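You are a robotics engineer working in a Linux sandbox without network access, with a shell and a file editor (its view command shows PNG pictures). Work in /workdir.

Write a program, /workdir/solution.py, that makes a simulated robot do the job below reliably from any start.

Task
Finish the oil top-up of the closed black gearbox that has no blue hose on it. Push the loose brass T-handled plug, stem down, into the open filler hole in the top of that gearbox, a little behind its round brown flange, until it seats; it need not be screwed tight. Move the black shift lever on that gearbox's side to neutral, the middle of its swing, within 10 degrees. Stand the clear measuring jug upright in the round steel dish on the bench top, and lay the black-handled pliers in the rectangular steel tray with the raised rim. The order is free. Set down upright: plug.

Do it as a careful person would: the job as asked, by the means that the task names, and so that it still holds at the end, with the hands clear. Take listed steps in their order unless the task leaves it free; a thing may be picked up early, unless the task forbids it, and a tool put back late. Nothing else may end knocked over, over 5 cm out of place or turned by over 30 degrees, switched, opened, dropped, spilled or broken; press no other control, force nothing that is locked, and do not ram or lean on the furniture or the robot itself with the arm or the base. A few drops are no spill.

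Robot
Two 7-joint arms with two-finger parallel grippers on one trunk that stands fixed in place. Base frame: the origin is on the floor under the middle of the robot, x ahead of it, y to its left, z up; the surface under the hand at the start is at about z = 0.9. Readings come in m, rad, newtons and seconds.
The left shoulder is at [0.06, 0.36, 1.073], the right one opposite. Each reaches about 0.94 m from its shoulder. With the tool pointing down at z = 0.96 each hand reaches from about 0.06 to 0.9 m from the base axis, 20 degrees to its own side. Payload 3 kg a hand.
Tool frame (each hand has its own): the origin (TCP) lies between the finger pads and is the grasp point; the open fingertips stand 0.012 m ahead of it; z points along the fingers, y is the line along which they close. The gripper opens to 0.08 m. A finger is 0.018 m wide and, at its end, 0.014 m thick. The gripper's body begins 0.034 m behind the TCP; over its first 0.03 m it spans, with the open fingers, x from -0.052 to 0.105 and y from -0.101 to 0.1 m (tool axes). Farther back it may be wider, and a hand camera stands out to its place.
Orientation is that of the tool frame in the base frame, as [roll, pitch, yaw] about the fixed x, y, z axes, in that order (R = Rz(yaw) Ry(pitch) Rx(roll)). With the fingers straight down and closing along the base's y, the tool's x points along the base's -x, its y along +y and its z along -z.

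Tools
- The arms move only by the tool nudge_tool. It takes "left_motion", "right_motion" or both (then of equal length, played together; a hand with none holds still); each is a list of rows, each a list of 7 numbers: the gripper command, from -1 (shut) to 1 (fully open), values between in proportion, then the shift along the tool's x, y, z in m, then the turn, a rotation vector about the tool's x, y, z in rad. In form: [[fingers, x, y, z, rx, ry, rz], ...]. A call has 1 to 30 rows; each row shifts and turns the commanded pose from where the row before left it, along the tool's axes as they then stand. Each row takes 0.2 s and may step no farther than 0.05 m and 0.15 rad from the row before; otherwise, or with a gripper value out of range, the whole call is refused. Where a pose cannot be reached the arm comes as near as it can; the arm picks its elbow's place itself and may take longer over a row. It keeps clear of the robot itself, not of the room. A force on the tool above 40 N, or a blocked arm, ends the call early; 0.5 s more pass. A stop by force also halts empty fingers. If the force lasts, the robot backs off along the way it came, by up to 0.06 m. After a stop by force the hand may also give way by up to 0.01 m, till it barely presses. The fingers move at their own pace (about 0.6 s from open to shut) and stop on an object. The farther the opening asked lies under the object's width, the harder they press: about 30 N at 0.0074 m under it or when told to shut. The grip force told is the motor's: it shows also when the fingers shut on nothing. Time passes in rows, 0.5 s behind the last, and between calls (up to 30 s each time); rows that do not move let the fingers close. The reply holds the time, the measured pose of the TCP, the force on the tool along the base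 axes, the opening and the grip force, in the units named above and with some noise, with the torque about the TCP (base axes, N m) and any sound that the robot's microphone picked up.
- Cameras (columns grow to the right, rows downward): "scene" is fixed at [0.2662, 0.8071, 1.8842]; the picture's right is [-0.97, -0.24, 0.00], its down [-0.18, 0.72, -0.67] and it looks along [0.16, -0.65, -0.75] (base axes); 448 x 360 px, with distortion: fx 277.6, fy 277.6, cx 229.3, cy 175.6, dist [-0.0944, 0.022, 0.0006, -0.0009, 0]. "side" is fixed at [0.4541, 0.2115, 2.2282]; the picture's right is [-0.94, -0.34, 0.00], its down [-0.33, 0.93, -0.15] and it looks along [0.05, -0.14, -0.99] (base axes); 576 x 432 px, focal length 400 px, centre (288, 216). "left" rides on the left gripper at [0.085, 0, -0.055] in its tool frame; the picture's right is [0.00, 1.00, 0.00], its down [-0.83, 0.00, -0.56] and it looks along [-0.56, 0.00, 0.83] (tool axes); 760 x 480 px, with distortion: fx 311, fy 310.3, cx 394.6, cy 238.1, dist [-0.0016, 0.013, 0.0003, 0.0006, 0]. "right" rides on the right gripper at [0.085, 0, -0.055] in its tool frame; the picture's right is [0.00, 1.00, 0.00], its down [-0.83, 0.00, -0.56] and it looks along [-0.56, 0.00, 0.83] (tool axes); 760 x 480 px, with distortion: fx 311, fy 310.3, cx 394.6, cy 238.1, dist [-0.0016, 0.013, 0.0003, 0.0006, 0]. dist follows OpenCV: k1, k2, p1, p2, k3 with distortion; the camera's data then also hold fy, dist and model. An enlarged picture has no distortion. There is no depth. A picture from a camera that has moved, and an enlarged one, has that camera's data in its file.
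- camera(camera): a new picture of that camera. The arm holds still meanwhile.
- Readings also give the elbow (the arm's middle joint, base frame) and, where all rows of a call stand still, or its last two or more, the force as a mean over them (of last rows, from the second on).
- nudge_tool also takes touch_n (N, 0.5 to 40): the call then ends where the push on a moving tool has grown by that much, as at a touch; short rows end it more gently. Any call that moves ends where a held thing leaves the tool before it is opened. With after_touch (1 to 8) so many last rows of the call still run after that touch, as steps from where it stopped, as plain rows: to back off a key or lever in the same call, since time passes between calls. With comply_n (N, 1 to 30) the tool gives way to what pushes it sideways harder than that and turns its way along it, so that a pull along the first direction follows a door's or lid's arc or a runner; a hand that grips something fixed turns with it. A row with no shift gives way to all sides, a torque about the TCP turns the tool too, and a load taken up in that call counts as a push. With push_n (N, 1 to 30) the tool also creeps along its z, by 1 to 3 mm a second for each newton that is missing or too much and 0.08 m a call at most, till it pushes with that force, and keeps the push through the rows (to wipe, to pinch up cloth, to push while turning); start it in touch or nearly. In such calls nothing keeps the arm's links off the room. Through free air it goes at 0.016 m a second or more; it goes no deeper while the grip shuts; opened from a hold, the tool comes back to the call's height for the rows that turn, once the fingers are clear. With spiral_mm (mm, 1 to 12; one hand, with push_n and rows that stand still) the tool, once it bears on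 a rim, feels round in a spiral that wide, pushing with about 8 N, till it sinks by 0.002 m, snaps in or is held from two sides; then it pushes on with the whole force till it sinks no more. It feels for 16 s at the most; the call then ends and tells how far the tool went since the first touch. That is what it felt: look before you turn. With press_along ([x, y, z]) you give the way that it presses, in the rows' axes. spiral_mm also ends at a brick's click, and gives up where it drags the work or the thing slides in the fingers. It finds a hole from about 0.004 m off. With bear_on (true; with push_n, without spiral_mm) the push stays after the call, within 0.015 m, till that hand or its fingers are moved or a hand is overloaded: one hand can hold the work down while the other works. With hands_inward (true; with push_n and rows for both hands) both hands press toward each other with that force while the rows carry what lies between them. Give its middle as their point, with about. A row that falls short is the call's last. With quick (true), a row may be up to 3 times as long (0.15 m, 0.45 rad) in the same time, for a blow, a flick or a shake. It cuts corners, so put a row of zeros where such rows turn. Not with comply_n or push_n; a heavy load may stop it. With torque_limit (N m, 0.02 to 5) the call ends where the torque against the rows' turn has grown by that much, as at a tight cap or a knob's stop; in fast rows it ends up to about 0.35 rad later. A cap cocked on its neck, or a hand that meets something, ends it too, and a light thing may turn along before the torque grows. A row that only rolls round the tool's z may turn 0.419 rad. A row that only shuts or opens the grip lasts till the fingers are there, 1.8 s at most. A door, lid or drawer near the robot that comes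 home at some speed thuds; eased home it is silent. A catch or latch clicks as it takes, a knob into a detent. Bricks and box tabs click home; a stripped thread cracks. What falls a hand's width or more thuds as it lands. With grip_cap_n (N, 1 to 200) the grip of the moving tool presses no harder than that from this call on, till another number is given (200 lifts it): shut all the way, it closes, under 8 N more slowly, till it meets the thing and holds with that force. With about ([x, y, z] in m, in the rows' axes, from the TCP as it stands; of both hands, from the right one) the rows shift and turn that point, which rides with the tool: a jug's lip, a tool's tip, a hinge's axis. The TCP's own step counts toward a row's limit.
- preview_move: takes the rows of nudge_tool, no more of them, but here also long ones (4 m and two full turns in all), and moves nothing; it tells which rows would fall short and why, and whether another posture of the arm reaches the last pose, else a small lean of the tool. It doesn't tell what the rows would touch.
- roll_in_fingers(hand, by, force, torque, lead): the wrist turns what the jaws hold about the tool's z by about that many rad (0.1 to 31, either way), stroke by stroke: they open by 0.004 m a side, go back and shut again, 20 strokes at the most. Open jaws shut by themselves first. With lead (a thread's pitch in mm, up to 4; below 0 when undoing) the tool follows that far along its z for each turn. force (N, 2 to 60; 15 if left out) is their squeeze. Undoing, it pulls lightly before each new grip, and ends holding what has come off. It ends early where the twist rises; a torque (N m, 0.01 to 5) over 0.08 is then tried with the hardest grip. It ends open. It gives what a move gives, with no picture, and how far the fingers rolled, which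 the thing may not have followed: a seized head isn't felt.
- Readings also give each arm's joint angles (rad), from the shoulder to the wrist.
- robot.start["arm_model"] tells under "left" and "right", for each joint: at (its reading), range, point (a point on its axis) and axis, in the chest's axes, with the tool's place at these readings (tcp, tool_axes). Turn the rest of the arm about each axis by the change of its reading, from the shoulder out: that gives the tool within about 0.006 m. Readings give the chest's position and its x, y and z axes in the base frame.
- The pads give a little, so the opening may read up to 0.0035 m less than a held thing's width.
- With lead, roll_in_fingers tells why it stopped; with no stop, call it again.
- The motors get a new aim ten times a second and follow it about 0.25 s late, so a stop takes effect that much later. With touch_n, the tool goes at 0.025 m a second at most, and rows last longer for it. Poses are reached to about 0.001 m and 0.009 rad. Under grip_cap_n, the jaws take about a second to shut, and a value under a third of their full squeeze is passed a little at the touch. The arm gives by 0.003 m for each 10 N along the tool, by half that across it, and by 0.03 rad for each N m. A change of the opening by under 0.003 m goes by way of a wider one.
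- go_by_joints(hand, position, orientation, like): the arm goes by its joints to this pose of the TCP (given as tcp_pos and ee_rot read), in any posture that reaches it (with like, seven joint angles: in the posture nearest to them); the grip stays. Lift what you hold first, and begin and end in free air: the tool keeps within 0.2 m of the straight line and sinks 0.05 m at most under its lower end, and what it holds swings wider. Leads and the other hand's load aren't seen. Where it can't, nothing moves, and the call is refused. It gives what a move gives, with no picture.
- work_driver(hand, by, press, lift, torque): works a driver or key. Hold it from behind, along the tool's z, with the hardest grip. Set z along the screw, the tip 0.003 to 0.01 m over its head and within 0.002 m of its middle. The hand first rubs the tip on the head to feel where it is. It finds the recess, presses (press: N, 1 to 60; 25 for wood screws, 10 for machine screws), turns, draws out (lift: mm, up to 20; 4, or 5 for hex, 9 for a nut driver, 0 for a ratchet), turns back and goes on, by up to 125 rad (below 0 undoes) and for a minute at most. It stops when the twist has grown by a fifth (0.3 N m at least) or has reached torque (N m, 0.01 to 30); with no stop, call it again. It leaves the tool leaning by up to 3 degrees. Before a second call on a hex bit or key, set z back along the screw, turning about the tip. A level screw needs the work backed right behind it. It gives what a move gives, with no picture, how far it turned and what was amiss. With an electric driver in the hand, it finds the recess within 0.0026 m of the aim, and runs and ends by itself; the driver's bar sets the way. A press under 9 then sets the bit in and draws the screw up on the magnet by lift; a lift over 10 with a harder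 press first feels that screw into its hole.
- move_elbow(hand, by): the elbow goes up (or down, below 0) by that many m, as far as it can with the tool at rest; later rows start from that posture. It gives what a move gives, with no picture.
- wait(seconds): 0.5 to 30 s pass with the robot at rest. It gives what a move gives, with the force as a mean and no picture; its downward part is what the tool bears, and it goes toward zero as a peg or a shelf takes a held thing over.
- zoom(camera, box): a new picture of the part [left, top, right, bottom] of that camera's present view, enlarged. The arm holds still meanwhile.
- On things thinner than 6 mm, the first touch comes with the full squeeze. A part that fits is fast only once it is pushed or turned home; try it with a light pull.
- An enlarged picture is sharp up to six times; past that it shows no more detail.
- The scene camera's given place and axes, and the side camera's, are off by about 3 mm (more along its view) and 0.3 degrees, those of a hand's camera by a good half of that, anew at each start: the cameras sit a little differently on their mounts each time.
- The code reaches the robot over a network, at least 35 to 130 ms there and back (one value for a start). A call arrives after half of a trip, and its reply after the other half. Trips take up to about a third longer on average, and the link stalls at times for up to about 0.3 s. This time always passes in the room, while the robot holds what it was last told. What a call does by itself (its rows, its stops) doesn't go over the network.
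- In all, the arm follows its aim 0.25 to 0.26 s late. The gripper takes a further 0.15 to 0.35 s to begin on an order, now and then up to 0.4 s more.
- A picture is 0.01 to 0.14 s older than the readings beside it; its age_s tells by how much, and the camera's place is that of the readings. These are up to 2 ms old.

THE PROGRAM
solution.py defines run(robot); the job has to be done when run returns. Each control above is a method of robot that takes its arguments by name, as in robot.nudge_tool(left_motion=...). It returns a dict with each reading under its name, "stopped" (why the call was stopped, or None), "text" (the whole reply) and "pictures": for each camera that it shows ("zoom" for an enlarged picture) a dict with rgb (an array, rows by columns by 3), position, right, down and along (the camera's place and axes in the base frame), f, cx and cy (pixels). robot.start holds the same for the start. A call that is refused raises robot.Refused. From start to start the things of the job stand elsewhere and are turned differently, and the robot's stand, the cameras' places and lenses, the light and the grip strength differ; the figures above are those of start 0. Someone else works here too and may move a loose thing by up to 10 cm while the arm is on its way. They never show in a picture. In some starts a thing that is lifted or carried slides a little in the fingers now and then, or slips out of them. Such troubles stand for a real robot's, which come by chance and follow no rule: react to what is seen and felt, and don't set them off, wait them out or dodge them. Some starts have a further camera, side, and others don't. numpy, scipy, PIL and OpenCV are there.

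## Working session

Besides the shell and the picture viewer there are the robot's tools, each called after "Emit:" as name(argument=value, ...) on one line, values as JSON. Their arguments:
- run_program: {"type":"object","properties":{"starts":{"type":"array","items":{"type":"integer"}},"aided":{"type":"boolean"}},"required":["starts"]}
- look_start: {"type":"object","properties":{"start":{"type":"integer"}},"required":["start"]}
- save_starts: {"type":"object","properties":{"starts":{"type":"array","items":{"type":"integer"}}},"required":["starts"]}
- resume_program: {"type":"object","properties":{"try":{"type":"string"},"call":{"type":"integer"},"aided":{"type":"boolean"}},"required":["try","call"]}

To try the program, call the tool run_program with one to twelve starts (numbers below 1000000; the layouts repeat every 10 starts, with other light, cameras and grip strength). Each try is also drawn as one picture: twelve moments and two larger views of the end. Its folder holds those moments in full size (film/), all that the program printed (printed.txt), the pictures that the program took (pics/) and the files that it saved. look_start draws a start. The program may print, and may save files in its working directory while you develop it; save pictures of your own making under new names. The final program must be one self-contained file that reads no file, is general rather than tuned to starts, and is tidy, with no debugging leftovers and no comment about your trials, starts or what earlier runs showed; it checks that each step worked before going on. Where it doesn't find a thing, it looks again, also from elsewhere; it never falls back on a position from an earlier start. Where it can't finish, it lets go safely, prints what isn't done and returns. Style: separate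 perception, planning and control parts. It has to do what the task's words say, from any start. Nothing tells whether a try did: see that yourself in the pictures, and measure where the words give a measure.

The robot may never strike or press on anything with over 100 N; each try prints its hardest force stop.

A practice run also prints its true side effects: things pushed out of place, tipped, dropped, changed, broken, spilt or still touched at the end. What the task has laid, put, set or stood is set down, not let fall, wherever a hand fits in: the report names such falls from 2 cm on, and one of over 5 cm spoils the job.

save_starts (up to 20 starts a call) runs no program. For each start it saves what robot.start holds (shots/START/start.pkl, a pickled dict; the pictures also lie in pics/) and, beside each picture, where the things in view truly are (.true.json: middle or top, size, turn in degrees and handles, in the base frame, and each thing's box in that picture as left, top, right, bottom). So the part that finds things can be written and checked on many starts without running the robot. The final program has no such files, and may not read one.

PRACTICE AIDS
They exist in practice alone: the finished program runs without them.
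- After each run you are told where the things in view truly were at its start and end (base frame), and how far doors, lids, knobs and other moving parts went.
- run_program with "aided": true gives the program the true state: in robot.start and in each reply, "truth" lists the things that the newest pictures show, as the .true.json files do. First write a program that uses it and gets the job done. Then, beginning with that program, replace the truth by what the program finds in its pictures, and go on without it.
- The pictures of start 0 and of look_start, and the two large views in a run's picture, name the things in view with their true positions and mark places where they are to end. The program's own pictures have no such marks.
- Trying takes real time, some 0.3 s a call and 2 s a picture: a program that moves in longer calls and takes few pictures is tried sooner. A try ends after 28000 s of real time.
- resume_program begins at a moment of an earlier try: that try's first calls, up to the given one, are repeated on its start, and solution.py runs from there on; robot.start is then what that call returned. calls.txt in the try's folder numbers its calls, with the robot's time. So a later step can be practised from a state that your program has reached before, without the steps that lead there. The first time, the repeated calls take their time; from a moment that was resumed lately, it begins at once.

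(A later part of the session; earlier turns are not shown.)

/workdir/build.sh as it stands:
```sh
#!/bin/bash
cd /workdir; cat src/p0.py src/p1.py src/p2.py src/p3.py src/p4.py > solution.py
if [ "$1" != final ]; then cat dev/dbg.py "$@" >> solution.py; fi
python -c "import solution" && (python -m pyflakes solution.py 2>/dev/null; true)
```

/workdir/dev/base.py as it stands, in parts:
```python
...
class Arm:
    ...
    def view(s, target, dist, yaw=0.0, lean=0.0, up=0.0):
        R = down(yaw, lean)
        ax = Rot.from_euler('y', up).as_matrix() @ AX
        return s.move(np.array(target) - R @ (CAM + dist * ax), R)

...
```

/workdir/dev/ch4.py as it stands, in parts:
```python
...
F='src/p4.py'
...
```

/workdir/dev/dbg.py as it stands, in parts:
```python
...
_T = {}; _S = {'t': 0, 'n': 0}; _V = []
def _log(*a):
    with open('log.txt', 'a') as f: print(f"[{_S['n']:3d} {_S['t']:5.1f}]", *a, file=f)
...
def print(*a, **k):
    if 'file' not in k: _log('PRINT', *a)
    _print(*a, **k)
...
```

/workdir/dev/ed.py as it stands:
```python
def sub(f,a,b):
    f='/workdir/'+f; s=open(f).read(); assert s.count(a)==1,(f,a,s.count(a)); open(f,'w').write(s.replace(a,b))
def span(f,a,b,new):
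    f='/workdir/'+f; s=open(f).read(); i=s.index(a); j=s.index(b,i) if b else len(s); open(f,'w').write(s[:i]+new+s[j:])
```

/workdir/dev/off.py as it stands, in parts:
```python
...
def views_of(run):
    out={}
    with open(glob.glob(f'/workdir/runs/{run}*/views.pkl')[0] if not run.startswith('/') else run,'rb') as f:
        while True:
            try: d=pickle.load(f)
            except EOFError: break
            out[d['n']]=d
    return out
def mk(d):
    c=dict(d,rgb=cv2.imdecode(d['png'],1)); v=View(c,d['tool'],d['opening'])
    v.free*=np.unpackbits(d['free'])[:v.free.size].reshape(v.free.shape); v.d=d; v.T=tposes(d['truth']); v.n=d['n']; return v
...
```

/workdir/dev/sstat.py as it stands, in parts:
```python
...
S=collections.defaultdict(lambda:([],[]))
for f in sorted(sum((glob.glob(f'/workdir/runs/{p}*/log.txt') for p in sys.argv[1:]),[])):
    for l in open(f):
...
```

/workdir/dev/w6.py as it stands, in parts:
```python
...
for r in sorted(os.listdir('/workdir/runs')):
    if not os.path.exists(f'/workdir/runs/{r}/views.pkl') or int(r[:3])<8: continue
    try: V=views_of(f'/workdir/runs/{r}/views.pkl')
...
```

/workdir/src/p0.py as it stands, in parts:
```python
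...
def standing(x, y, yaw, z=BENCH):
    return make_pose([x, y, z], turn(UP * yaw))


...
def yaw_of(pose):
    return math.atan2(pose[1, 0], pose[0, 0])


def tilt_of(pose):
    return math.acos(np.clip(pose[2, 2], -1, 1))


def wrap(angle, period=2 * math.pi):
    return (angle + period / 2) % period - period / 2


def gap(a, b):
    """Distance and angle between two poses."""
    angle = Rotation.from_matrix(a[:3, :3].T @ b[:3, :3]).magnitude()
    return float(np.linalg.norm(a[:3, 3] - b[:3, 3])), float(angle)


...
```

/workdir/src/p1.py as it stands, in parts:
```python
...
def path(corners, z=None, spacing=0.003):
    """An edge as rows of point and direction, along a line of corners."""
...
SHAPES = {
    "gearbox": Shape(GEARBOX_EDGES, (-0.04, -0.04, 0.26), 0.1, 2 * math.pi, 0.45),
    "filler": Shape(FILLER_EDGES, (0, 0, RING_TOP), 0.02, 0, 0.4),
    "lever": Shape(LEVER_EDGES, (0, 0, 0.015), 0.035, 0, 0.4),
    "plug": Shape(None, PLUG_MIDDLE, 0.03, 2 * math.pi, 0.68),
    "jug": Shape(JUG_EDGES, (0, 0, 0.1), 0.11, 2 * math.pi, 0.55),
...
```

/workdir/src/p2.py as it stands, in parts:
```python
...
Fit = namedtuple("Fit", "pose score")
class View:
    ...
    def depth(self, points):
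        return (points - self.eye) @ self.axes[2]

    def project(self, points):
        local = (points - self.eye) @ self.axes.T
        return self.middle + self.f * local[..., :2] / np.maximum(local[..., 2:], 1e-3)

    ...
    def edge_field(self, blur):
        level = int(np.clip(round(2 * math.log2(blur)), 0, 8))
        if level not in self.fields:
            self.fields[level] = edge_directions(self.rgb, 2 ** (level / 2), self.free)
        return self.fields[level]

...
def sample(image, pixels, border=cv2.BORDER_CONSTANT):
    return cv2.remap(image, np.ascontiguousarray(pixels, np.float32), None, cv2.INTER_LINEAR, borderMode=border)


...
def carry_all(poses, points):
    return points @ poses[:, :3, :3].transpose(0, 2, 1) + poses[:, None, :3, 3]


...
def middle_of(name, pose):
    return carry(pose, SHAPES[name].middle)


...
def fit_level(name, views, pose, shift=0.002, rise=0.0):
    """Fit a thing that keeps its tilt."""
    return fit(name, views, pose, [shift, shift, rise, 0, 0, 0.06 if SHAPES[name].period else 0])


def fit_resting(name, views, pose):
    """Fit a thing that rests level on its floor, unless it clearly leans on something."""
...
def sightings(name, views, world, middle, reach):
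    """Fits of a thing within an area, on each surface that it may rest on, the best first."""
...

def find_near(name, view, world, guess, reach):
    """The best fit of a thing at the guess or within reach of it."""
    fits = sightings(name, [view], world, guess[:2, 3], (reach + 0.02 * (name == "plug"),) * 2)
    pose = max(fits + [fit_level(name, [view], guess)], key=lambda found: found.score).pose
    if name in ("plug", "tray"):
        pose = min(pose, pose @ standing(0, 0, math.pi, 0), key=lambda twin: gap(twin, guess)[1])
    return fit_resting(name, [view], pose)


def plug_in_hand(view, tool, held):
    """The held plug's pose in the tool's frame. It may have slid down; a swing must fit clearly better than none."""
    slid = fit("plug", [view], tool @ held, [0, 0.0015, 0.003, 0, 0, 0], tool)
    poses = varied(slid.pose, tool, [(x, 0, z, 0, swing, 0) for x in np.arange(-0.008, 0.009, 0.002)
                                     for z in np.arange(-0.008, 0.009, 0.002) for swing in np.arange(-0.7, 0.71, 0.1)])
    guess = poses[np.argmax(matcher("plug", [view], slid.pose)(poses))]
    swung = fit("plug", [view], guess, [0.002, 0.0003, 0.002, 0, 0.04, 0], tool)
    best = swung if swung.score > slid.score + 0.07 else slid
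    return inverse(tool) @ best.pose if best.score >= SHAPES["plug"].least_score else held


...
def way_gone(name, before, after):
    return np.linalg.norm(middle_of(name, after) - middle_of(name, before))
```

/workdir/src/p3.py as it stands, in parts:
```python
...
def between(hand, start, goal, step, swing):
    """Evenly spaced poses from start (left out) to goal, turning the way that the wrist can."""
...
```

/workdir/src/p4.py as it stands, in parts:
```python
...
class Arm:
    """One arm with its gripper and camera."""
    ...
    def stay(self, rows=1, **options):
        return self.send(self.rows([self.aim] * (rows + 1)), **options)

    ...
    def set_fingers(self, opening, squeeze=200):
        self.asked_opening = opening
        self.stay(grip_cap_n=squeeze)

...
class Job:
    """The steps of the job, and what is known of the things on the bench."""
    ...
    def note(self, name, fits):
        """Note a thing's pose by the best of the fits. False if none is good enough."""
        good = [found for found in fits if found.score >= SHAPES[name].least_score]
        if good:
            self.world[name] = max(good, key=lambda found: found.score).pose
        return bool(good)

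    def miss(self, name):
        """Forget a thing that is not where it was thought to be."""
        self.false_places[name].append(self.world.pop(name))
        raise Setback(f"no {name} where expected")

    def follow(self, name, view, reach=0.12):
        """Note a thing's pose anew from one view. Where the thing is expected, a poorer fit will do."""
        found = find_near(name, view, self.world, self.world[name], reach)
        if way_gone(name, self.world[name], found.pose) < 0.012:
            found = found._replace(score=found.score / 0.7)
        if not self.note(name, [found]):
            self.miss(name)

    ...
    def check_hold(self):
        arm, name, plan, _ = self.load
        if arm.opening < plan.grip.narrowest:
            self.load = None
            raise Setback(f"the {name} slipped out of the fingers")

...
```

View /workdir/v/a.png

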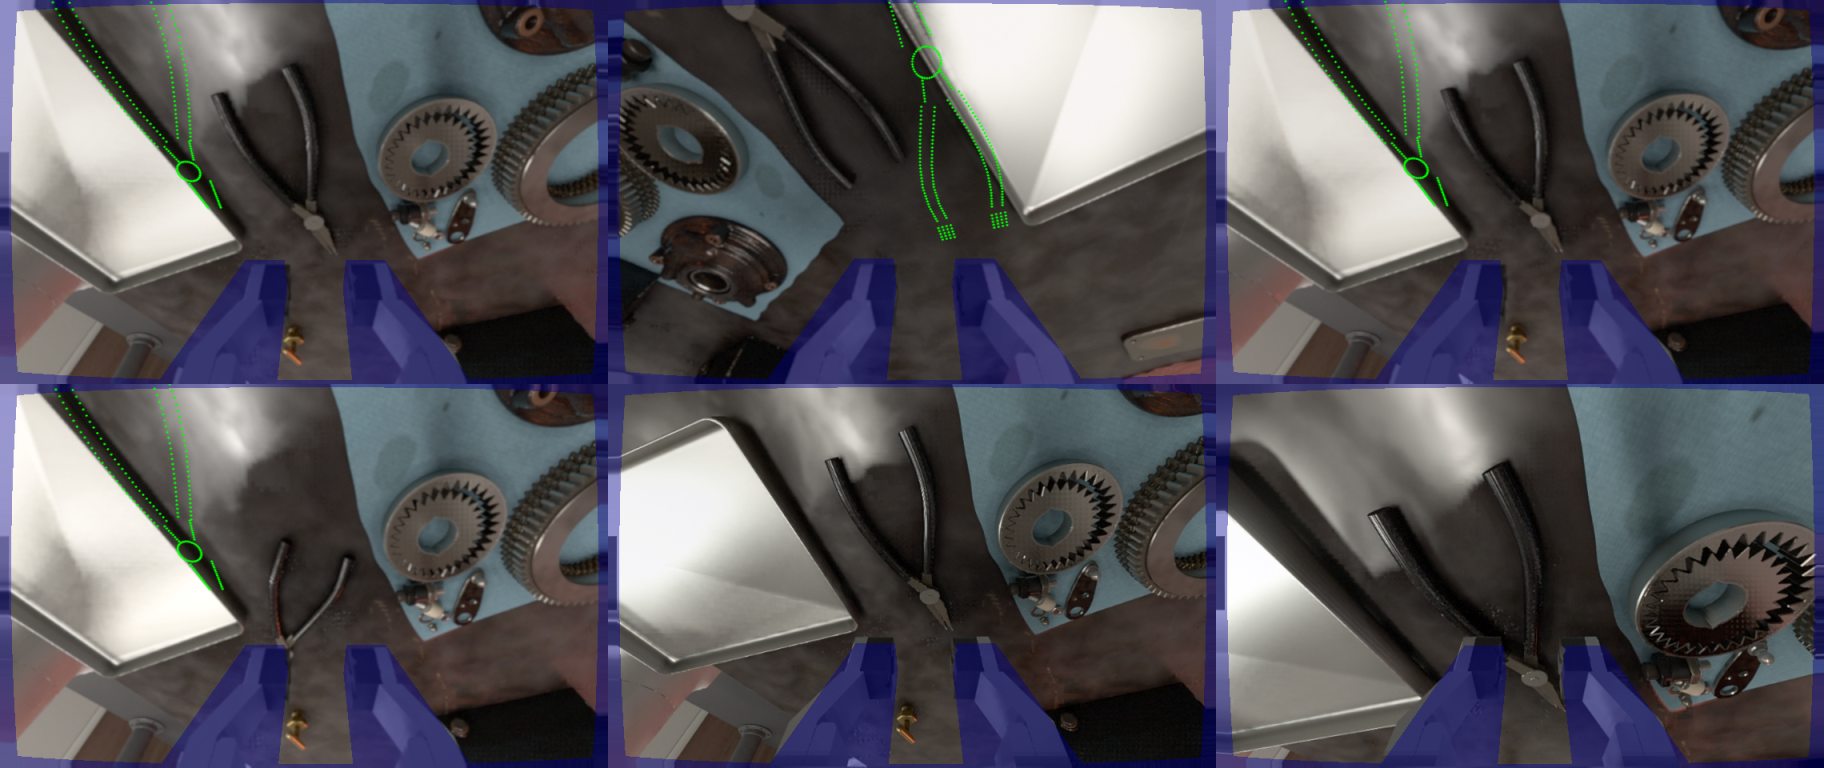

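```bash
cd /workdir/dev; cat sstat.py; cat > w8.py <<'E'
from off import *
import os,re
# collect (true, best false) candidate poses with per-point matches for single-view looks
def pts(view,edges,pose,grain=0.001):
    poses=pose[None]
    points=carry_all(poses,edges[:,:3]); onward=carry_all(poses,edges[:,:3]+1e-4*edges[:,3:])
    pixels=view.project(points); dx,dy=np.moveaxis(view.project(onward)-pixels,-1,0)
    field=sample(view.edge_field(grain*view.f/max(view.depth(points[0]).mean(),0.05)),pixels)
    m=(field[...,0]*(dy*dy-dx*dx)-field[...,1]*2*dx*dy)/(dx*dx+dy*dy+1e-12)
    return m[0],sample(view.free,pixels)[0]
out=[]
for r in sorted(os.listdir('/workdir/runs')):
    if not os.path.exists(f'/workdir/runs/{r}/views.pkl') or int(r[:3])<15: continue
    V=views_of(f'/workdir/runs/{r}/views.pkl')
    for l in open(f'/workdir/runs/{r}/log.txt'):
        m=re.match(r'\[\s*(\d+) .*sight 1 \[.*\] (pliers|jug|dish|tray|gearbox) \(([-\d.]+),([-\d.]+)',l)
        if not m or int(m[1]) not in V: continue
        v=mk(V[int(m[1])]); name=m[2]
        if name not in v.T or name not in ('pliers','jug'): continue
        mid=np.array([float(m[3]),float(m[4])])
        fits=sightings(name,[v],{k:x for k,x in v.d['world'].items() if k!=name},mid,(0.1,0.1))
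        if np.linalg.norm(v.T[name][:2,3]-mid)<0.1: fits.append(fit_level(name,[v],v.T[name]))
        tr=[f for f in fits if way_gone(name,f.pose,v.T[name])<0.02 and abs(wrap(yaw_of(f.pose)-yaw_of(v.T[name])))<0.25]
        fa=[f for f in fits if way_gone(name,f.pose,v.T[name])>0.03]
        for kind,fs in (('T',sorted(tr,key=lambda f:-f.score)[:1]),('F',fa[:2])):
            for f in fs: out.append((r,v.n,name,kind,f.score,*pts(v,SHAPES[name].edges,f.pose)))
    del V
pickle.dump(out,open('pts.pkl','wb')); print(len(out))
E
time python w8.py
```

```text
import re,glob,sys,numpy as np,collections
S=collections.defaultdict(lambda:([],[]))
for f in sorted(sum((glob.glob(f'/workdir/runs/{p}*/log.txt') for p in sys.argv[1:]),[])):
    for l in open(f):
        m=re.match(r'\[ *(\d+) +([\d.]+)\] sight (\d) \[([\d.]+).*?\] (\w+) .* err\[(.*?)\]',l)
        if not m or m[3]!='1': continue
        e=np.array(m[6].split(),float); key=(m[5],'search' if float(m[2])<6 else 'later')
        S[key][int(np.linalg.norm(e[:2])>15)].append((float(m[4]),f.split('/')[3][-6:]+':'+m[1]))
for k,(t,fa) in sorted(S.items()):
    print(k,'true',len(t),[x[0] for x in sorted(t)[:8]],'| false',len(fa),sorted(fa)[::-1][:5])
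781
real	1m56.825s
user	1m55.433s
sys	0m1.332s
```

```bash
cd /workdir/dev; cat > w9.py <<'E'
import pickle,numpy as np
from off import *
D=pickle.load(open('pts.pkl','rb'))
def chunks(m,fr,K):
    idx=np.array_split(np.arange(len(m)),K); return np.array([m[i].mean() for i in idx]),np.array([fr[i].mean() for i in idx])
def variants():
    yield 'plain',lambda m,fr: m.mean()/max(fr.mean(),.6)
    for c in (1.0,0.7,0.5,0.3): yield f'clip{c}',lambda m,fr,c=c: np.clip(m,-c,c).mean()/max(fr.mean(),.6)/c
    for c in (0.7,0.4): yield f'cap{c}',lambda m,fr,c=c: np.minimum(m,c).mean()/max(fr.mean(),.6)/c
    yield 'sqrt',lambda m,fr: (np.sign(m)*np.sqrt(np.abs(m))).mean()/max(fr.mean(),.6)
for name in ('pliers','jug'):
  for vn,f in variants():
    T=np.array([f(d[5],d[6]) for d in D if d[2]==name and d[3]=='T' and d[4]>0.3]); F=np.array([f(d[5],d[6]) for d in D if d[2]==name and d[3]=='F'])
    print(name,vn,len(T),len(F),'T',np.percentile(T,[0,3,10,25,50]).round(2),'F',np.percentile(F,[50,90,97,99,100]).round(2),'auc-miss',(T[:,None]<F[None]).mean().round(4))
print([(d[0],d[1],round(d[4],2),round(d[6].mean(),2)) for d in sorted((d for d in D if d[2]=='pliers' and d[3]=='T'),key=lambda d:d[4])[:12]])
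print([(d[0],d[1],round(d[4],2),round(d[6].mean(),2)) for d in sorted((d for d in D if d[2]=='pliers' and d[3]=='F'),key=lambda d:-d[4])[:12]])
print([(d[0],d[1],round(d[4],2),round(d[6].mean(),2)) for d in sorted((d for d in D if d[2]=='jug' and d[3]=='T'),key=lambda d:d[4])[:12]])
print([(d[0],d[1],round(d[4],2),round(d[6].mean(),2)) for d in sorted((d for d in D if d[2]=='jug' and d[3]=='F'),key=lambda d:-d[4])[:12]])
E
python w9.py
```

```text
pliers plain 101 384 T [0.51 0.55 0.59 0.64 0.78] F [0.43 0.46 0.48 0.55 0.61] auc-miss 0.0011
pliers clip1.0 101 384 T [0.46 0.49 0.53 0.56 0.69] F [0.39 0.43 0.44 0.51 0.57] auc-miss 0.0019
pliers clip0.7 101 384 T [0.48 0.54 0.58 0.65 0.75] F [0.46 0.5  0.53 0.59 0.65] auc-miss 0.007
pliers clip0.5 101 384 T [0.5  0.56 0.6  0.7  0.78] F [0.5  0.55 0.58 0.63 0.7 ] auc-miss 0.0113
pliers clip0.3 101 384 T [0.55 0.59 0.62 0.74 0.8 ] F [0.53 0.6  0.63 0.67 0.73] auc-miss 0.0165
pliers cap0.7 101 384 T [0.48 0.54 0.57 0.65 0.75] F [0.46 0.5  0.52 0.59 0.65] auc-miss 0.0071
pliers cap0.4 101 384 T [0.48 0.54 0.58 0.71 0.78] F [0.48 0.57 0.6  0.63 0.71] auc-miss 0.0219
pliers sqrt 101 384 T [0.55 0.58 0.61 0.67 0.79] F [0.48 0.52 0.54 0.6  0.66] auc-miss 0.0022
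jug plain 77 219 T [0.5  0.57 0.61 0.68 0.75] F [0.25 0.43 0.53 0.62 0.63] auc-miss 0.0033
jug clip1.0 77 219 T [0.42 0.51 0.56 0.6  0.67] F [0.23 0.35 0.46 0.46 0.47] auc-miss 0.0008
jug clip0.7 77 219 T [0.45 0.56 0.62 0.67 0.75] F [0.27 0.39 0.47 0.48 0.49] auc-miss 0.0007
jug clip0.5 77 219 T [0.47 0.57 0.67 0.71 0.78] F [0.31 0.42 0.48 0.5  0.53] auc-miss 0.0007
jug clip0.3 77 219 T [0.48 0.58 0.71 0.75 0.81] F [0.34 0.46 0.5  0.51 0.63] auc-miss 0.0009
jug cap0.7 77 219 T [0.45 0.56 0.62 0.67 0.75] F [0.27 0.39 0.47 0.48 0.49] auc-miss 0.0007
jug cap0.4 77 219 T [0.45 0.56 0.68 0.72 0.78] F [0.29 0.4  0.45 0.49 0.57] auc-miss 0.0006
jug sqrt 77 219 T [0.49 0.58 0.67 0.72 0.77] F [0.29 0.42 0.51 0.54 0.56] auc-miss 0.0007
[('015_start21', 56, 0.51, np.float32(0.99)), ('020_start46', 61, 0.54, np.float32(1.0)), ('015_start28', 122, 0.54, np.float32(1.0)), ('015_start25', 58, 0.55, np.float32(1.0)), ('020_start42', 83, 0.56, np.float32(0.99)), ('015_start22', 62, 0.57, np.float32(0.99)), ('020_start43', 53, 0.58, np.float32(1.0)), ('015_start21', 66, 0.58, np.float32(1.0)), ('015_start22', 73, 0.59, np.float32(1.0)), ('015_start21', 99, 0.59, np.float32(0.99)), ('015_start21', 207, 0.59, np.float32(0.97)), ('018_start30', 58, 0.59, np.float32(1.0))]
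[('020_start46', 74, 0.61, np.float32(0.72)), ('018_start30', 58, 0.56, np.float32(0.82)), ('020_start46', 74, 0.56, np.float32(0.8)), ('015_start20', 66, 0.55, np.float32(0.79)), ('018_start20', 63, 0.55, np.float32(0.79)), ('020_start46', 61, 0.55, np.float32(0.82)), ('015_start25', 58, 0.54, np.float32(0.76)), ('015_start21', 99, 0.52, np.float32(0.94)), ('015_start21', 165, 0.51, np.float32(0.92)), ('015_start21', 132, 0.5, np.float32(0.94)), ('015_start25', 75, 0.49, np.float32(0.99)), ('020_start46', 64, 0.48, np.float32(0.9))]
[('015_start25', 53, 0.5, np.float32(1.0)), ('018_start34', 60, 0.55, np.float32(1.0)), ('020_start34', 59, 0.56, np.float32(1.0)), ('015_start29', 54, 0.58, np.float32(1.0)), ('020_start43', 111, 0.59, np.float32(0.83)), ('020_start42', 39, 0.6, np.float32(1.0)), ('018_start28', 66, 0.6, np.float32(1.0)), ('020_start43', 47, 0.61, np.float32(1.0)), ('018_start28', 47, 0.62, np.float32(0.9)), ('018_start20', 120, 0.62, np.float32(1.0)), ('018_start34', 158, 0.64, np.float32(1.0)), ('018_start30', 116, 0.64, np.float32(1.0))]
[('018_start20', 13, 0.63, np.float32(1.0)), ('017_start34', 12, 0.63, np.float32(1.0)), ('015_start20', 13, 0.62, np.float32(1.0)), ('020_start34', 13, 0.62, np.float32(1.0)), ('018_start34', 13, 0.62, np.float32(1.0)), ('018_start20', 120, 0.54, np.float32(1.0)), ('020_start34', 147, 0.53, np.float32(1.0)), ('015_start28', 112, 0.53, np.float32(1.0)), ('018_start34', 158, 0.52, np.float32(1.0)), ('015_start28', 74, 0.51, np.float32(1.0)), ('015_start28', 87, 0.5, np.float32(1.0)), ('018_start37', 117, 0.5, np.float32(1.0))]
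```

```bash
cd /workdir/dev; cat > e2.py <<'E'
from ed import *
span('src/p2.py','def find_near(','def plug_in_hand','''def find_near(name, view, world, guess, reach, trust=1.0):
    """The best fit of a thing within reach of the guess. The score of a fit at the guess is multiplied by trust."""
    def weighed(found):
        return Fit(found.pose, found.score * (trust if way_gone(name, guess, found.pose) < 0.012 else 1))

    fits = sightings(name, [view], world, guess[:2, 3], (reach + 0.02 * (name == "plug"),) * 2)
    pose = max(map(weighed, fits + [fit_level(name, [view], guess)]), key=lambda found: found.score).pose
    if name in ("plug", "tray"):
        pose = min(pose, pose @ standing(0, 0, math.pi, 0), key=lambda twin: gap(twin, guess)[1])
    return weighed(fit_resting(name, [view], pose))


''')
span('src/p4.py','''        found = find_near(name, view, self.world, self.world[name], reach)''','''            self.miss(name)''','''        if not self.note(name, [find_near(name, view, self.world, self.world[name], reach, trust=1.4)]):
''')
E
python e2.py; cat > drop2.py <<'E'

# dev: forced drops along the carry, in the whole flow, to practise recovery
_D = dict(jug=[1, (0.03, 0.36)], pliers=[1, (0.03, 0.3)], plug=[2, (0.02, 0.36)])
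_rng = np.random.default_rng()
_mv = Arm.move
_TN = {'plug': 'oil filler plug', 'jug': 'measuring jug', 'pliers': 'circlip pliers'}
def _move(s, goal, *a, **k):
    j = _S['job']; L = j.load
    if L and L.arm is s and _D[L.name][0] and L.plan.grip.widest < 0.02:
        if _D.get('load') is not L: _D['load'] = L; _D['left'] = _rng.uniform(*_D[L.name][1])
        d = gap(s.aim, goal)[0]
        if d > _D['left'] and 'touch_n' not in k:
            P = between(s.hand, s.aim, goal, 0.005, 0.05); _mv(s, P[min(len(P) - 1, int(len(P) * _D['left'] / d))], *a)
            _D[L.name][0] -= 1; s.set_fingers(s.opening + 0.004); s.stay(3); s.set_fingers(0)
            _log('DROP', L.name, 'at', s.pose[:3, 3]); _D['report'] = L.name
            j.check_hold()
        _D['left'] -= d
    return _mv(s, goal, *a, **k)
Arm.move = _move
_nd = Job.need
def _need(s, *a):
    try: _nd(s, *a)
    finally:
        th = _D.pop('report', 0)
        if th:
            t = _T.get(_TN[th], {}); P = s.world.get(th)
            _log('LIES', t.get('centre'), t.get('tilt'), t.get('yaw'), 'seen', None if P is None else (middle_of(th, P).round(3), round(np.degrees(tilt_of(P)))))
Job.need = _need
E
cd ..; ./build.sh dev/drop2.py
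```

```text
(no output)
```

Emit:
run_program(starts=[50,51,52,53,55], aided=true)

```text
start 50: the program ran to its end; ended at 310 s after 261 calls; force stops 0; side effects: gearbox b/cap tipped; gearbox b/cap on the floor; gearbox b/cap was dropped, not set down; circlip pliers was let fall 5 cm into its place; picture: runs/021_start50/film.png
truly, at the start (base frame, m): oil filler plug middle [0.44, 0.15, 0.918], turned -90.0 degrees; bolted gearbox middle [0.686, 0.03, 1.065], turned 90.0 degrees; bolted shift lever middle [0.615, -0.068, 1.171], turned to 31.9 degrees (shut -32.0, open 32.0); measuring jug middle [0.402, -0.18, 0.972], turned -129.0 degrees; parts dish top [0.611, -0.368, 0.914], turned -177.0 degrees; circlip pliers middle [0.572, 0.369, 0.905], turned -90.0 degrees; drying tray top [0.4, 0.416, 0.901], turned 94.0 degrees; bolted output coupling middle [0.52, 0.01, 1.112], turned to 0.0 degrees (shut 0.0, open 360.0); bolt shank middle [0.7, -0.12, 1.148], slid to 0.0 (shut 0.0, open 0.063); inner mounting bolt middle [0.7, -0.157, 1.148], turned to 0.0 degrees (shut 0.0, open 14283.0); bolt shank middle [0.7, 0.206, 1.149], slid to 0.0 (shut 0.0, open 0.042); outer mounting bolt middle [0.7, 0.233, 1.149], turned to 0.0 degrees (shut 0.0, open 9474.0)
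truly, at the end (base frame, m): oil filler plug middle [0.312, -0.061, 0.01], turned 38.0 degrees; bolted gearbox middle [0.686, 0.03, 1.065], turned 90.0 degrees; bolted shift lever middle [0.611, -0.068, 1.172], turned to 0.1 degrees (shut -32.0, open 32.0); measuring jug middle [0.596, -0.374, 0.986], turned -140.0 degrees; parts dish top [0.611, -0.368, 0.914], turned -177.0 degrees; circlip pliers middle [0.406, 0.422, 0.909], turned -80.0 degrees; drying tray top [0.4, 0.416, 0.901], turned 95.0 degrees; bolted output coupling middle [0.52, 0.01, 1.112], turned to 0.0 degrees (shut 0.0, open 360.0); outer mounting bolt middle [0.7, 0.233, 1.149], turned to 0.0 degrees (shut 0.0, open 9474.0)
truly, parts that move: bolted shift lever turns from -32 (shut) to 32 (open) degrees: 31.9 at the start, 0.1 to 31.9 on the way, 0.1 at the end; bolted output coupling turns from 0 (shut) to 360 (open) degrees: 0 at the start, 0 to 0 on the way, 0 at the end; bolt shank slides from 0 (shut) to 63 (open) mm: 0 at the start, 0 to 0 on the way, 0 at the end; inner mounting bolt turns from 0 (shut) to 14283 (open) degrees: 0 at the start, 0 to 0 on the way, 0 at the end; bolt shank slides from 0 (shut) to 42 (open) mm: 0 at the start, 0 to 0 on the way, 0 at the end; outer mounting bolt turns from 0 (shut) to 9474 (open) degrees: 0 at the start, 0 to 0 on the way, 0 at the end; bolted input shaft turns from 0 (shut) to 360 (open) degrees: 0 at the start, 0 to 0 on the way, 0 at the end; spanners drawer slides from 0 (shut) to 400 (open) mm: 0 at the start, 0 to 0 on the way, 0 at the end
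jug: the jug slipped out of the fingers
pliers: the pliers slipped out of the fingers
plug: the plug slipped out of the fingers
plug: the plug slipped out of the fingers
plug: no plug found
plug: no plug found
plug: no plug found
plug: no plug found
Not done: the plug is not seated in the filler hole

start 51: the program ran to its end; ended at 758 s after 484 calls; force stops 0; side effects: oil jug tipped; oil jug was dropped, not set down; circlip pliers was let fall 5 cm into its place; picture: runs/021_start51/film.png
truly, at the start (base frame, m): oil filler plug middle [0.39, 0.1, 0.918], turned -90.0 degrees; bolted gearbox middle [0.636, -0.02, 1.065], turned 90.0 degrees; bolted shift lever middle [0.565, -0.118, 1.171], turned to 31.9 degrees (shut -32.0, open 32.0); measuring jug middle [0.27, -0.122, 0.972], turned -90.0 degrees; parts dish top [0.62, -0.314, 0.914], turned -57.0 degrees; circlip pliers middle [0.522, 0.319, 0.905], turned -90.0 degrees; drying tray top [0.336, 0.28, 0.901], turned 15.0 degrees; bolted output coupling middle [0.47, -0.04, 1.112], turned to 0.0 degrees (shut 0.0, open 360.0); bolt shank middle [0.65, 0.157, 1.149], slid to 0.0 (shut 0.0, open 0.042); outer mounting bolt middle [0.65, 0.183, 1.149], turned to 0.0 degrees (shut 0.0, open 9474.0)
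truly, at the end (base frame, m): oil filler plug middle [0.567, -0.004, 1.208], turned -87.0 degrees; bolted gearbox middle [0.636, -0.02, 1.065], turned 90.0 degrees; bolted shift lever middle [0.561, -0.118, 1.172], turned to -0.0 degrees (shut -32.0, open 32.0); measuring jug middle [0.476, -0.346, 0.948], turned -166.0 degrees; parts dish top [0.62, -0.314, 0.914], turned -56.0 degrees; circlip pliers middle [0.349, 0.27, 0.909], turned -157.0 degrees; drying tray top [0.336, 0.282, 0.901], turned 15.0 degrees; bolted output coupling middle [0.47, -0.04, 1.112], turned to 0.0 degrees (shut 0.0, open 360.0); inner mounting bolt middle [0.65, -0.207, 1.148], turned to 0.0 degrees (shut 0.0, open 14283.0); outer mounting bolt middle [0.65, 0.183, 1.149], turned to 0.0 degrees (shut 0.0, open 9474.0); bolt shank middle [0.65, -0.17, 1.148], slid to 0.0 (shut 0.0, open 0.063); bolt shank middle [0.65, 0.157, 1.149], slid to 0.0 (shut 0.0, open 0.042)
truly, parts that move: bolted shift lever turns from -32 (shut) to 32 (open) degrees: 31.9 at the start, -0.1 to 31.9 on the way, -0 at the end; bolted output coupling turns from 0 (shut) to 360 (open) degrees: 0 at the start, 0 to 0 on the way, 0 at the end; bolt shank slides from 0 (shut) to 42 (open) mm: 0 at the start, 0 to 0 on the way, 0 at the end; outer mounting bolt turns from 0 (shut) to 9474 (open) degrees: 0 at the start, 0 to 0 on the way, 0 at the end; inner mounting bolt turns from 0 (shut) to 14283 (open) degrees: 0 at the start, 0 to 0 on the way, 0 at the end; bolt shank slides from 0 (shut) to 63 (open) mm: 0 at the start, 0 to 0 on the way, 0 at the end; bolted input shaft turns from 0 (shut) to 360 (open) degrees: 0 at the start, 0 to 0 on the way, 0 at the end; spanners drawer slides from 0 (shut) to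 400 (open) mm: 0 at the start, 0 to 0 on the way, 0 at the end
jug: the jug slipped out of the fingers
jug: no jug where expected
jug: no jug where expected
jug: no jug found
jug: no jug found
jug: no jug found
pliers: the pliers slipped out of the fingers
plug: the plug slipped out of the fingers
plug: the plug slipped out of the fingers
plug: the fingers did not close on the plug
plug: stopped in row 5 (right hand): the held thing left the tool; the commanded pose is now the measured one
Not done: the jug does not stand in the dish

start 52: the program ran to its end; ended at 398 s after 334 calls; force stops 0; side effects: gearbox b/cap was dropped, not set down; picture: runs/021_start52/film.png
truly, at the start (base frame, m): oil filler plug middle [0.44, 0.2, 0.918], turned -90.0 degrees; bolted gearbox middle [0.686, 0.08, 1.065], turned 90.0 degrees; bolted shift lever middle [0.615, -0.018, 1.171], turned to 31.9 degrees (shut -32.0, open 32.0); measuring jug middle [0.35, -0.194, 0.972], turned -8.0 degrees; parts dish top [0.672, -0.245, 0.914], turned 101.0 degrees; circlip pliers middle [0.572, 0.419, 0.905], turned -90.0 degrees; drying tray top [0.373, 0.48, 0.901], turned -7.0 degrees; inner mounting bolt middle [0.7, -0.107, 1.148], turned to 0.0 degrees (shut 0.0, open 14283.0); bolt shank middle [0.7, -0.07, 1.148], slid to 0.0 (shut 0.0, open 0.063); bolted output coupling middle [0.52, 0.06, 1.112], turned to 0.0 degrees (shut 0.0, open 360.0); outer mounting bolt middle [0.7, 0.283, 1.149], turned to 0.0 degrees (shut 0.0, open 9474.0); bolt shank middle [0.7, 0.256, 1.149], slid to 0.0 (shut 0.0, open 0.042)
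truly, at the end (base frame, m): oil filler plug middle [0.617, 0.096, 1.208], turned -89.0 degrees; bolted gearbox middle [0.686, 0.08, 1.065], turned 90.0 degrees; bolted shift lever middle [0.611, -0.018, 1.172], turned to -0.0 degrees (shut -32.0, open 32.0); measuring jug middle [0.658, -0.235, 0.986], turned 142.0 degrees; parts dish top [0.672, -0.245, 0.914], turned 101.0 degrees; circlip pliers middle [0.371, 0.497, 0.909], turned 0.0 degrees; drying tray top [0.373, 0.479, 0.901], turned -7.0 degrees; bolted output coupling middle [0.52, 0.06, 1.112], turned to 0.0 degrees (shut 0.0, open 360.0)
truly, parts that move: bolted shift lever turns from -32 (shut) to 32 (open) degrees: 31.9 at the start, -0.1 to 31.9 on the way, -0 at the end; inner mounting bolt turns from 0 (shut) to 14283 (open) degrees: 0 at the start, 0 to 0 on the way, 0 at the end; bolt shank slides from 0 (shut) to 63 (open) mm: 0 at the start, 0 to 0 on the way, 0 at the end; bolted output coupling turns from 0 (shut) to 360 (open) degrees: 0 at the start, 0 to 0 on the way, 0 at the end; outer mounting bolt turns from 0 (shut) to 9474 (open) degrees: 0 at the start, 0 to 0 on the way, 0 at the end; bolt shank slides from 0 (shut) to 42 (open) mm: 0 at the start, 0 to 0 on the way, 0 at the end; bolted input shaft turns from 0 (shut) to 360 (open) degrees: 0 at the start, 0 to 0 on the way, 0 at the end; heater dial turns from 0 (shut) to 90 (open) degrees: 0 at the start, 0 to 0 on the way, 0 at the end
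jug: the jug slipped out of the fingers
pliers: the pliers slipped out of the fingers
plug: the plug slipped out of the fingers
plug: stopped in row 7 (left hand): the held thing left the tool; the commanded pose is now the measured one
plug: the plug slipped out of the fingers
plug: stopped in row 5 (left hand): the held thing left the tool; the commanded pose is now the measured one

start 53: the program ran to its end; ended at 1002 s after 725 calls; force stops 0; side effects: oil jug tipped; oil jug was dropped, not set down; measuring jug was let fall 7 cm into its place; picture: runs/021_start53/film.png
truly, at the start (base frame, m): oil filler plug middle [0.44, 0.0, 0.918], turned -90.0 degrees; bolted gearbox middle [0.686, -0.12, 1.065], turned 90.0 degrees; bolted shift lever middle [0.615, -0.218, 1.171], turned to 31.9 degrees (shut -32.0, open 32.0); measuring jug middle [0.372, -0.318, 0.972], turned 71.0 degrees; parts dish top [0.623, -0.459, 0.914], turned -153.0 degrees; circlip pliers middle [0.572, 0.219, 0.905], turned -90.0 degrees; drying tray top [0.42, 0.194, 0.901], turned -83.0 degrees; bolted output coupling middle [0.52, -0.14, 1.112], turned to 0.0 degrees (shut 0.0, open 360.0); bolt shank middle [0.7, 0.056, 1.149], slid to 0.0 (shut 0.0, open 0.042); outer mounting bolt middle [0.7, 0.083, 1.149], turned to 0.0 degrees (shut 0.0, open 9474.0)
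truly, at the end (base frame, m): oil filler plug middle [0.617, -0.104, 1.208], turned -89.0 degrees; bolted gearbox middle [0.686, -0.12, 1.065], turned 90.0 degrees; bolted shift lever middle [0.611, -0.218, 1.172], turned to -0.0 degrees (shut -32.0, open 32.0); measuring jug middle [0.575, -0.317, 0.948], turned 99.0 degrees; parts dish top [0.623, -0.459, 0.914], turned -153.0 degrees; circlip pliers middle [0.429, 0.19, 0.909], turned -77.0 degrees; drying tray top [0.414, 0.193, 0.901], turned -83.0 degrees; bolted output coupling middle [0.52, -0.14, 1.112], turned to 0.0 degrees (shut 0.0, open 360.0); bolt shank middle [0.7, -0.27, 1.148], slid to 0.0 (shut 0.0, open 0.063); inner mounting bolt middle [0.7, -0.307, 1.148], turned to 0.0 degrees (shut 0.0, open 14283.0)
truly, parts that move: bolted shift lever turns from -32 (shut) to 32 (open) degrees: 31.9 at the start, -0.2 to 31.9 on the way, -0 at the end; bolted output coupling turns from 0 (shut) to 360 (open) degrees: 0 at the start, 0 to 0 on the way, 0 at the end; bolt shank slides from 0 (shut) to 42 (open) mm: 0 at the start, 0 to 0 on the way, 0 at the end; outer mounting bolt turns from 0 (shut) to 9474 (open) degrees: 0 at the start, 0 to 0 on the way, 0 at the end; bolt shank slides from 0 (shut) to 63 (open) mm: 0 at the start, 0 to 0 on the way, 0 at the end; inner mounting bolt turns from 0 (shut) to 14283 (open) degrees: 0 at the start, 0 to 0 on the way, 0 at the end; bolted input shaft turns from 0 (shut) to 360 (open) degrees: 0 at the start, 0 to 0 on the way, 0 at the end; spanners drawer slides from 0 (shut) to 400 (open) mm: 0 at the start, 0 to 0 on the way, 0 at the end
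jug: the jug slipped out of the fingers
jug: no jug where expected
jug: no jug where expected
jug: no jug where expected
jug: no jug found
jug: no jug found
pliers: the pliers slipped out of the fingers
pliers: no pliers found
pliers: no pliers where expected
pliers: the hand met something on its way to the pliers
plug: the plug slipped out of the fingers
plug: the plug slipped out of the fingers
plug: the fingers did not close on the plug
Not done: the jug does not stand in the dish

start 55: the program ran to its end; ended at 364 s after 295 calls; force stops 0; side effects: parts dish was pushed out of place; circlip pliers was let fall 4 cm into its place; picture: runs/021_start55/film.png
truly, at the start (base frame, m): oil filler plug middle [0.44, 0.2, 0.918], turned -90.0 degrees; bolted gearbox middle [0.686, 0.08, 1.065], turned 90.0 degrees; bolted shift lever middle [0.615, -0.017, 1.171], turned to 31.9 degrees (shut -32.0, open 32.0); measuring jug middle [0.44, -0.122, 0.972], turned 98.0 degrees; parts dish top [0.665, -0.194, 0.914], turned -163.0 degrees; circlip pliers middle [0.571, 0.419, 0.905], turned -90.0 degrees; drying tray top [0.41, 0.505, 0.901], turned 96.0 degrees; inner mounting bolt middle [0.7, -0.107, 1.148], turned to 0.0 degrees (shut 0.0, open 14283.0); bolted output coupling middle [0.52, 0.06, 1.112], turned to 0.0 degrees (shut 0.0, open 360.0); bolt shank middle [0.7, -0.07, 1.148], slid to 0.0 (shut 0.0, open 0.063); bolt shank middle [0.7, 0.257, 1.149], slid to 0.0 (shut 0.0, open 0.042); outer mounting bolt middle [0.7, 0.283, 1.149], turned to 0.0 degrees (shut 0.0, open 9474.0)
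truly, at the end (base frame, m): oil filler plug middle [0.617, 0.096, 1.208], turned -89.0 degrees; bolted gearbox middle [0.686, 0.08, 1.065], turned 90.0 degrees; bolted shift lever middle [0.611, -0.017, 1.172], turned to -0.0 degrees (shut -32.0, open 32.0); measuring jug middle [0.451, -0.136, 0.986], turned 139.0 degrees; parts dish top [0.463, -0.146, 0.914], turned 174.0 degrees; circlip pliers middle [0.423, 0.514, 0.909], turned -78.0 degrees; drying tray top [0.411, 0.505, 0.901], turned 96.0 degrees; bolted output coupling middle [0.52, 0.06, 1.112], turned to 0.0 degrees (shut 0.0, open 360.0); outer mounting bolt middle [0.7, 0.283, 1.149], turned to 0.0 degrees (shut 0.0, open 9474.0); bolt shank middle [0.7, 0.257, 1.149], slid to 0.0 (shut 0.0, open 0.042)
truly, parts that move: bolted shift lever turns from -32 (shut) to 32 (open) degrees: 31.9 at the start, -0 to 31.9 on the way, -0 at the end; inner mounting bolt turns from 0 (shut) to 14283 (open) degrees: 0 at the start, 0 to 0 on the way, 0 at the end; bolted output coupling turns from 0 (shut) to 360 (open) degrees: 0 at the start, 0 to 0 on the way, 0 at the end; bolt shank slides from 0 (shut) to 63 (open) mm: 0 at the start, 0 to 0 on the way, 0 at the end; bolt shank slides from 0 (shut) to 42 (open) mm: 0 at the start, 0 to 0 on the way, 0 at the end; outer mounting bolt turns from 0 (shut) to 9474 (open) degrees: 0 at the start, 0 to 0 on the way, 0 at the end; bolted input shaft turns from 0 (shut) to 360 (open) degrees: 0 at the start, 0 to 0 on the way, 0 at the end; heater dial turns from 0 (shut) to 90 (open) degrees: 0 at the start, 0 to 0 on the way, 0 at the end
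jug: the jug did not come to rest in the dish
jug: no dish where expected
pliers: the pliers slipped out of the fingers
plug: the plug slipped out of the fingers
plug: the plug slipped out of the fingers
```

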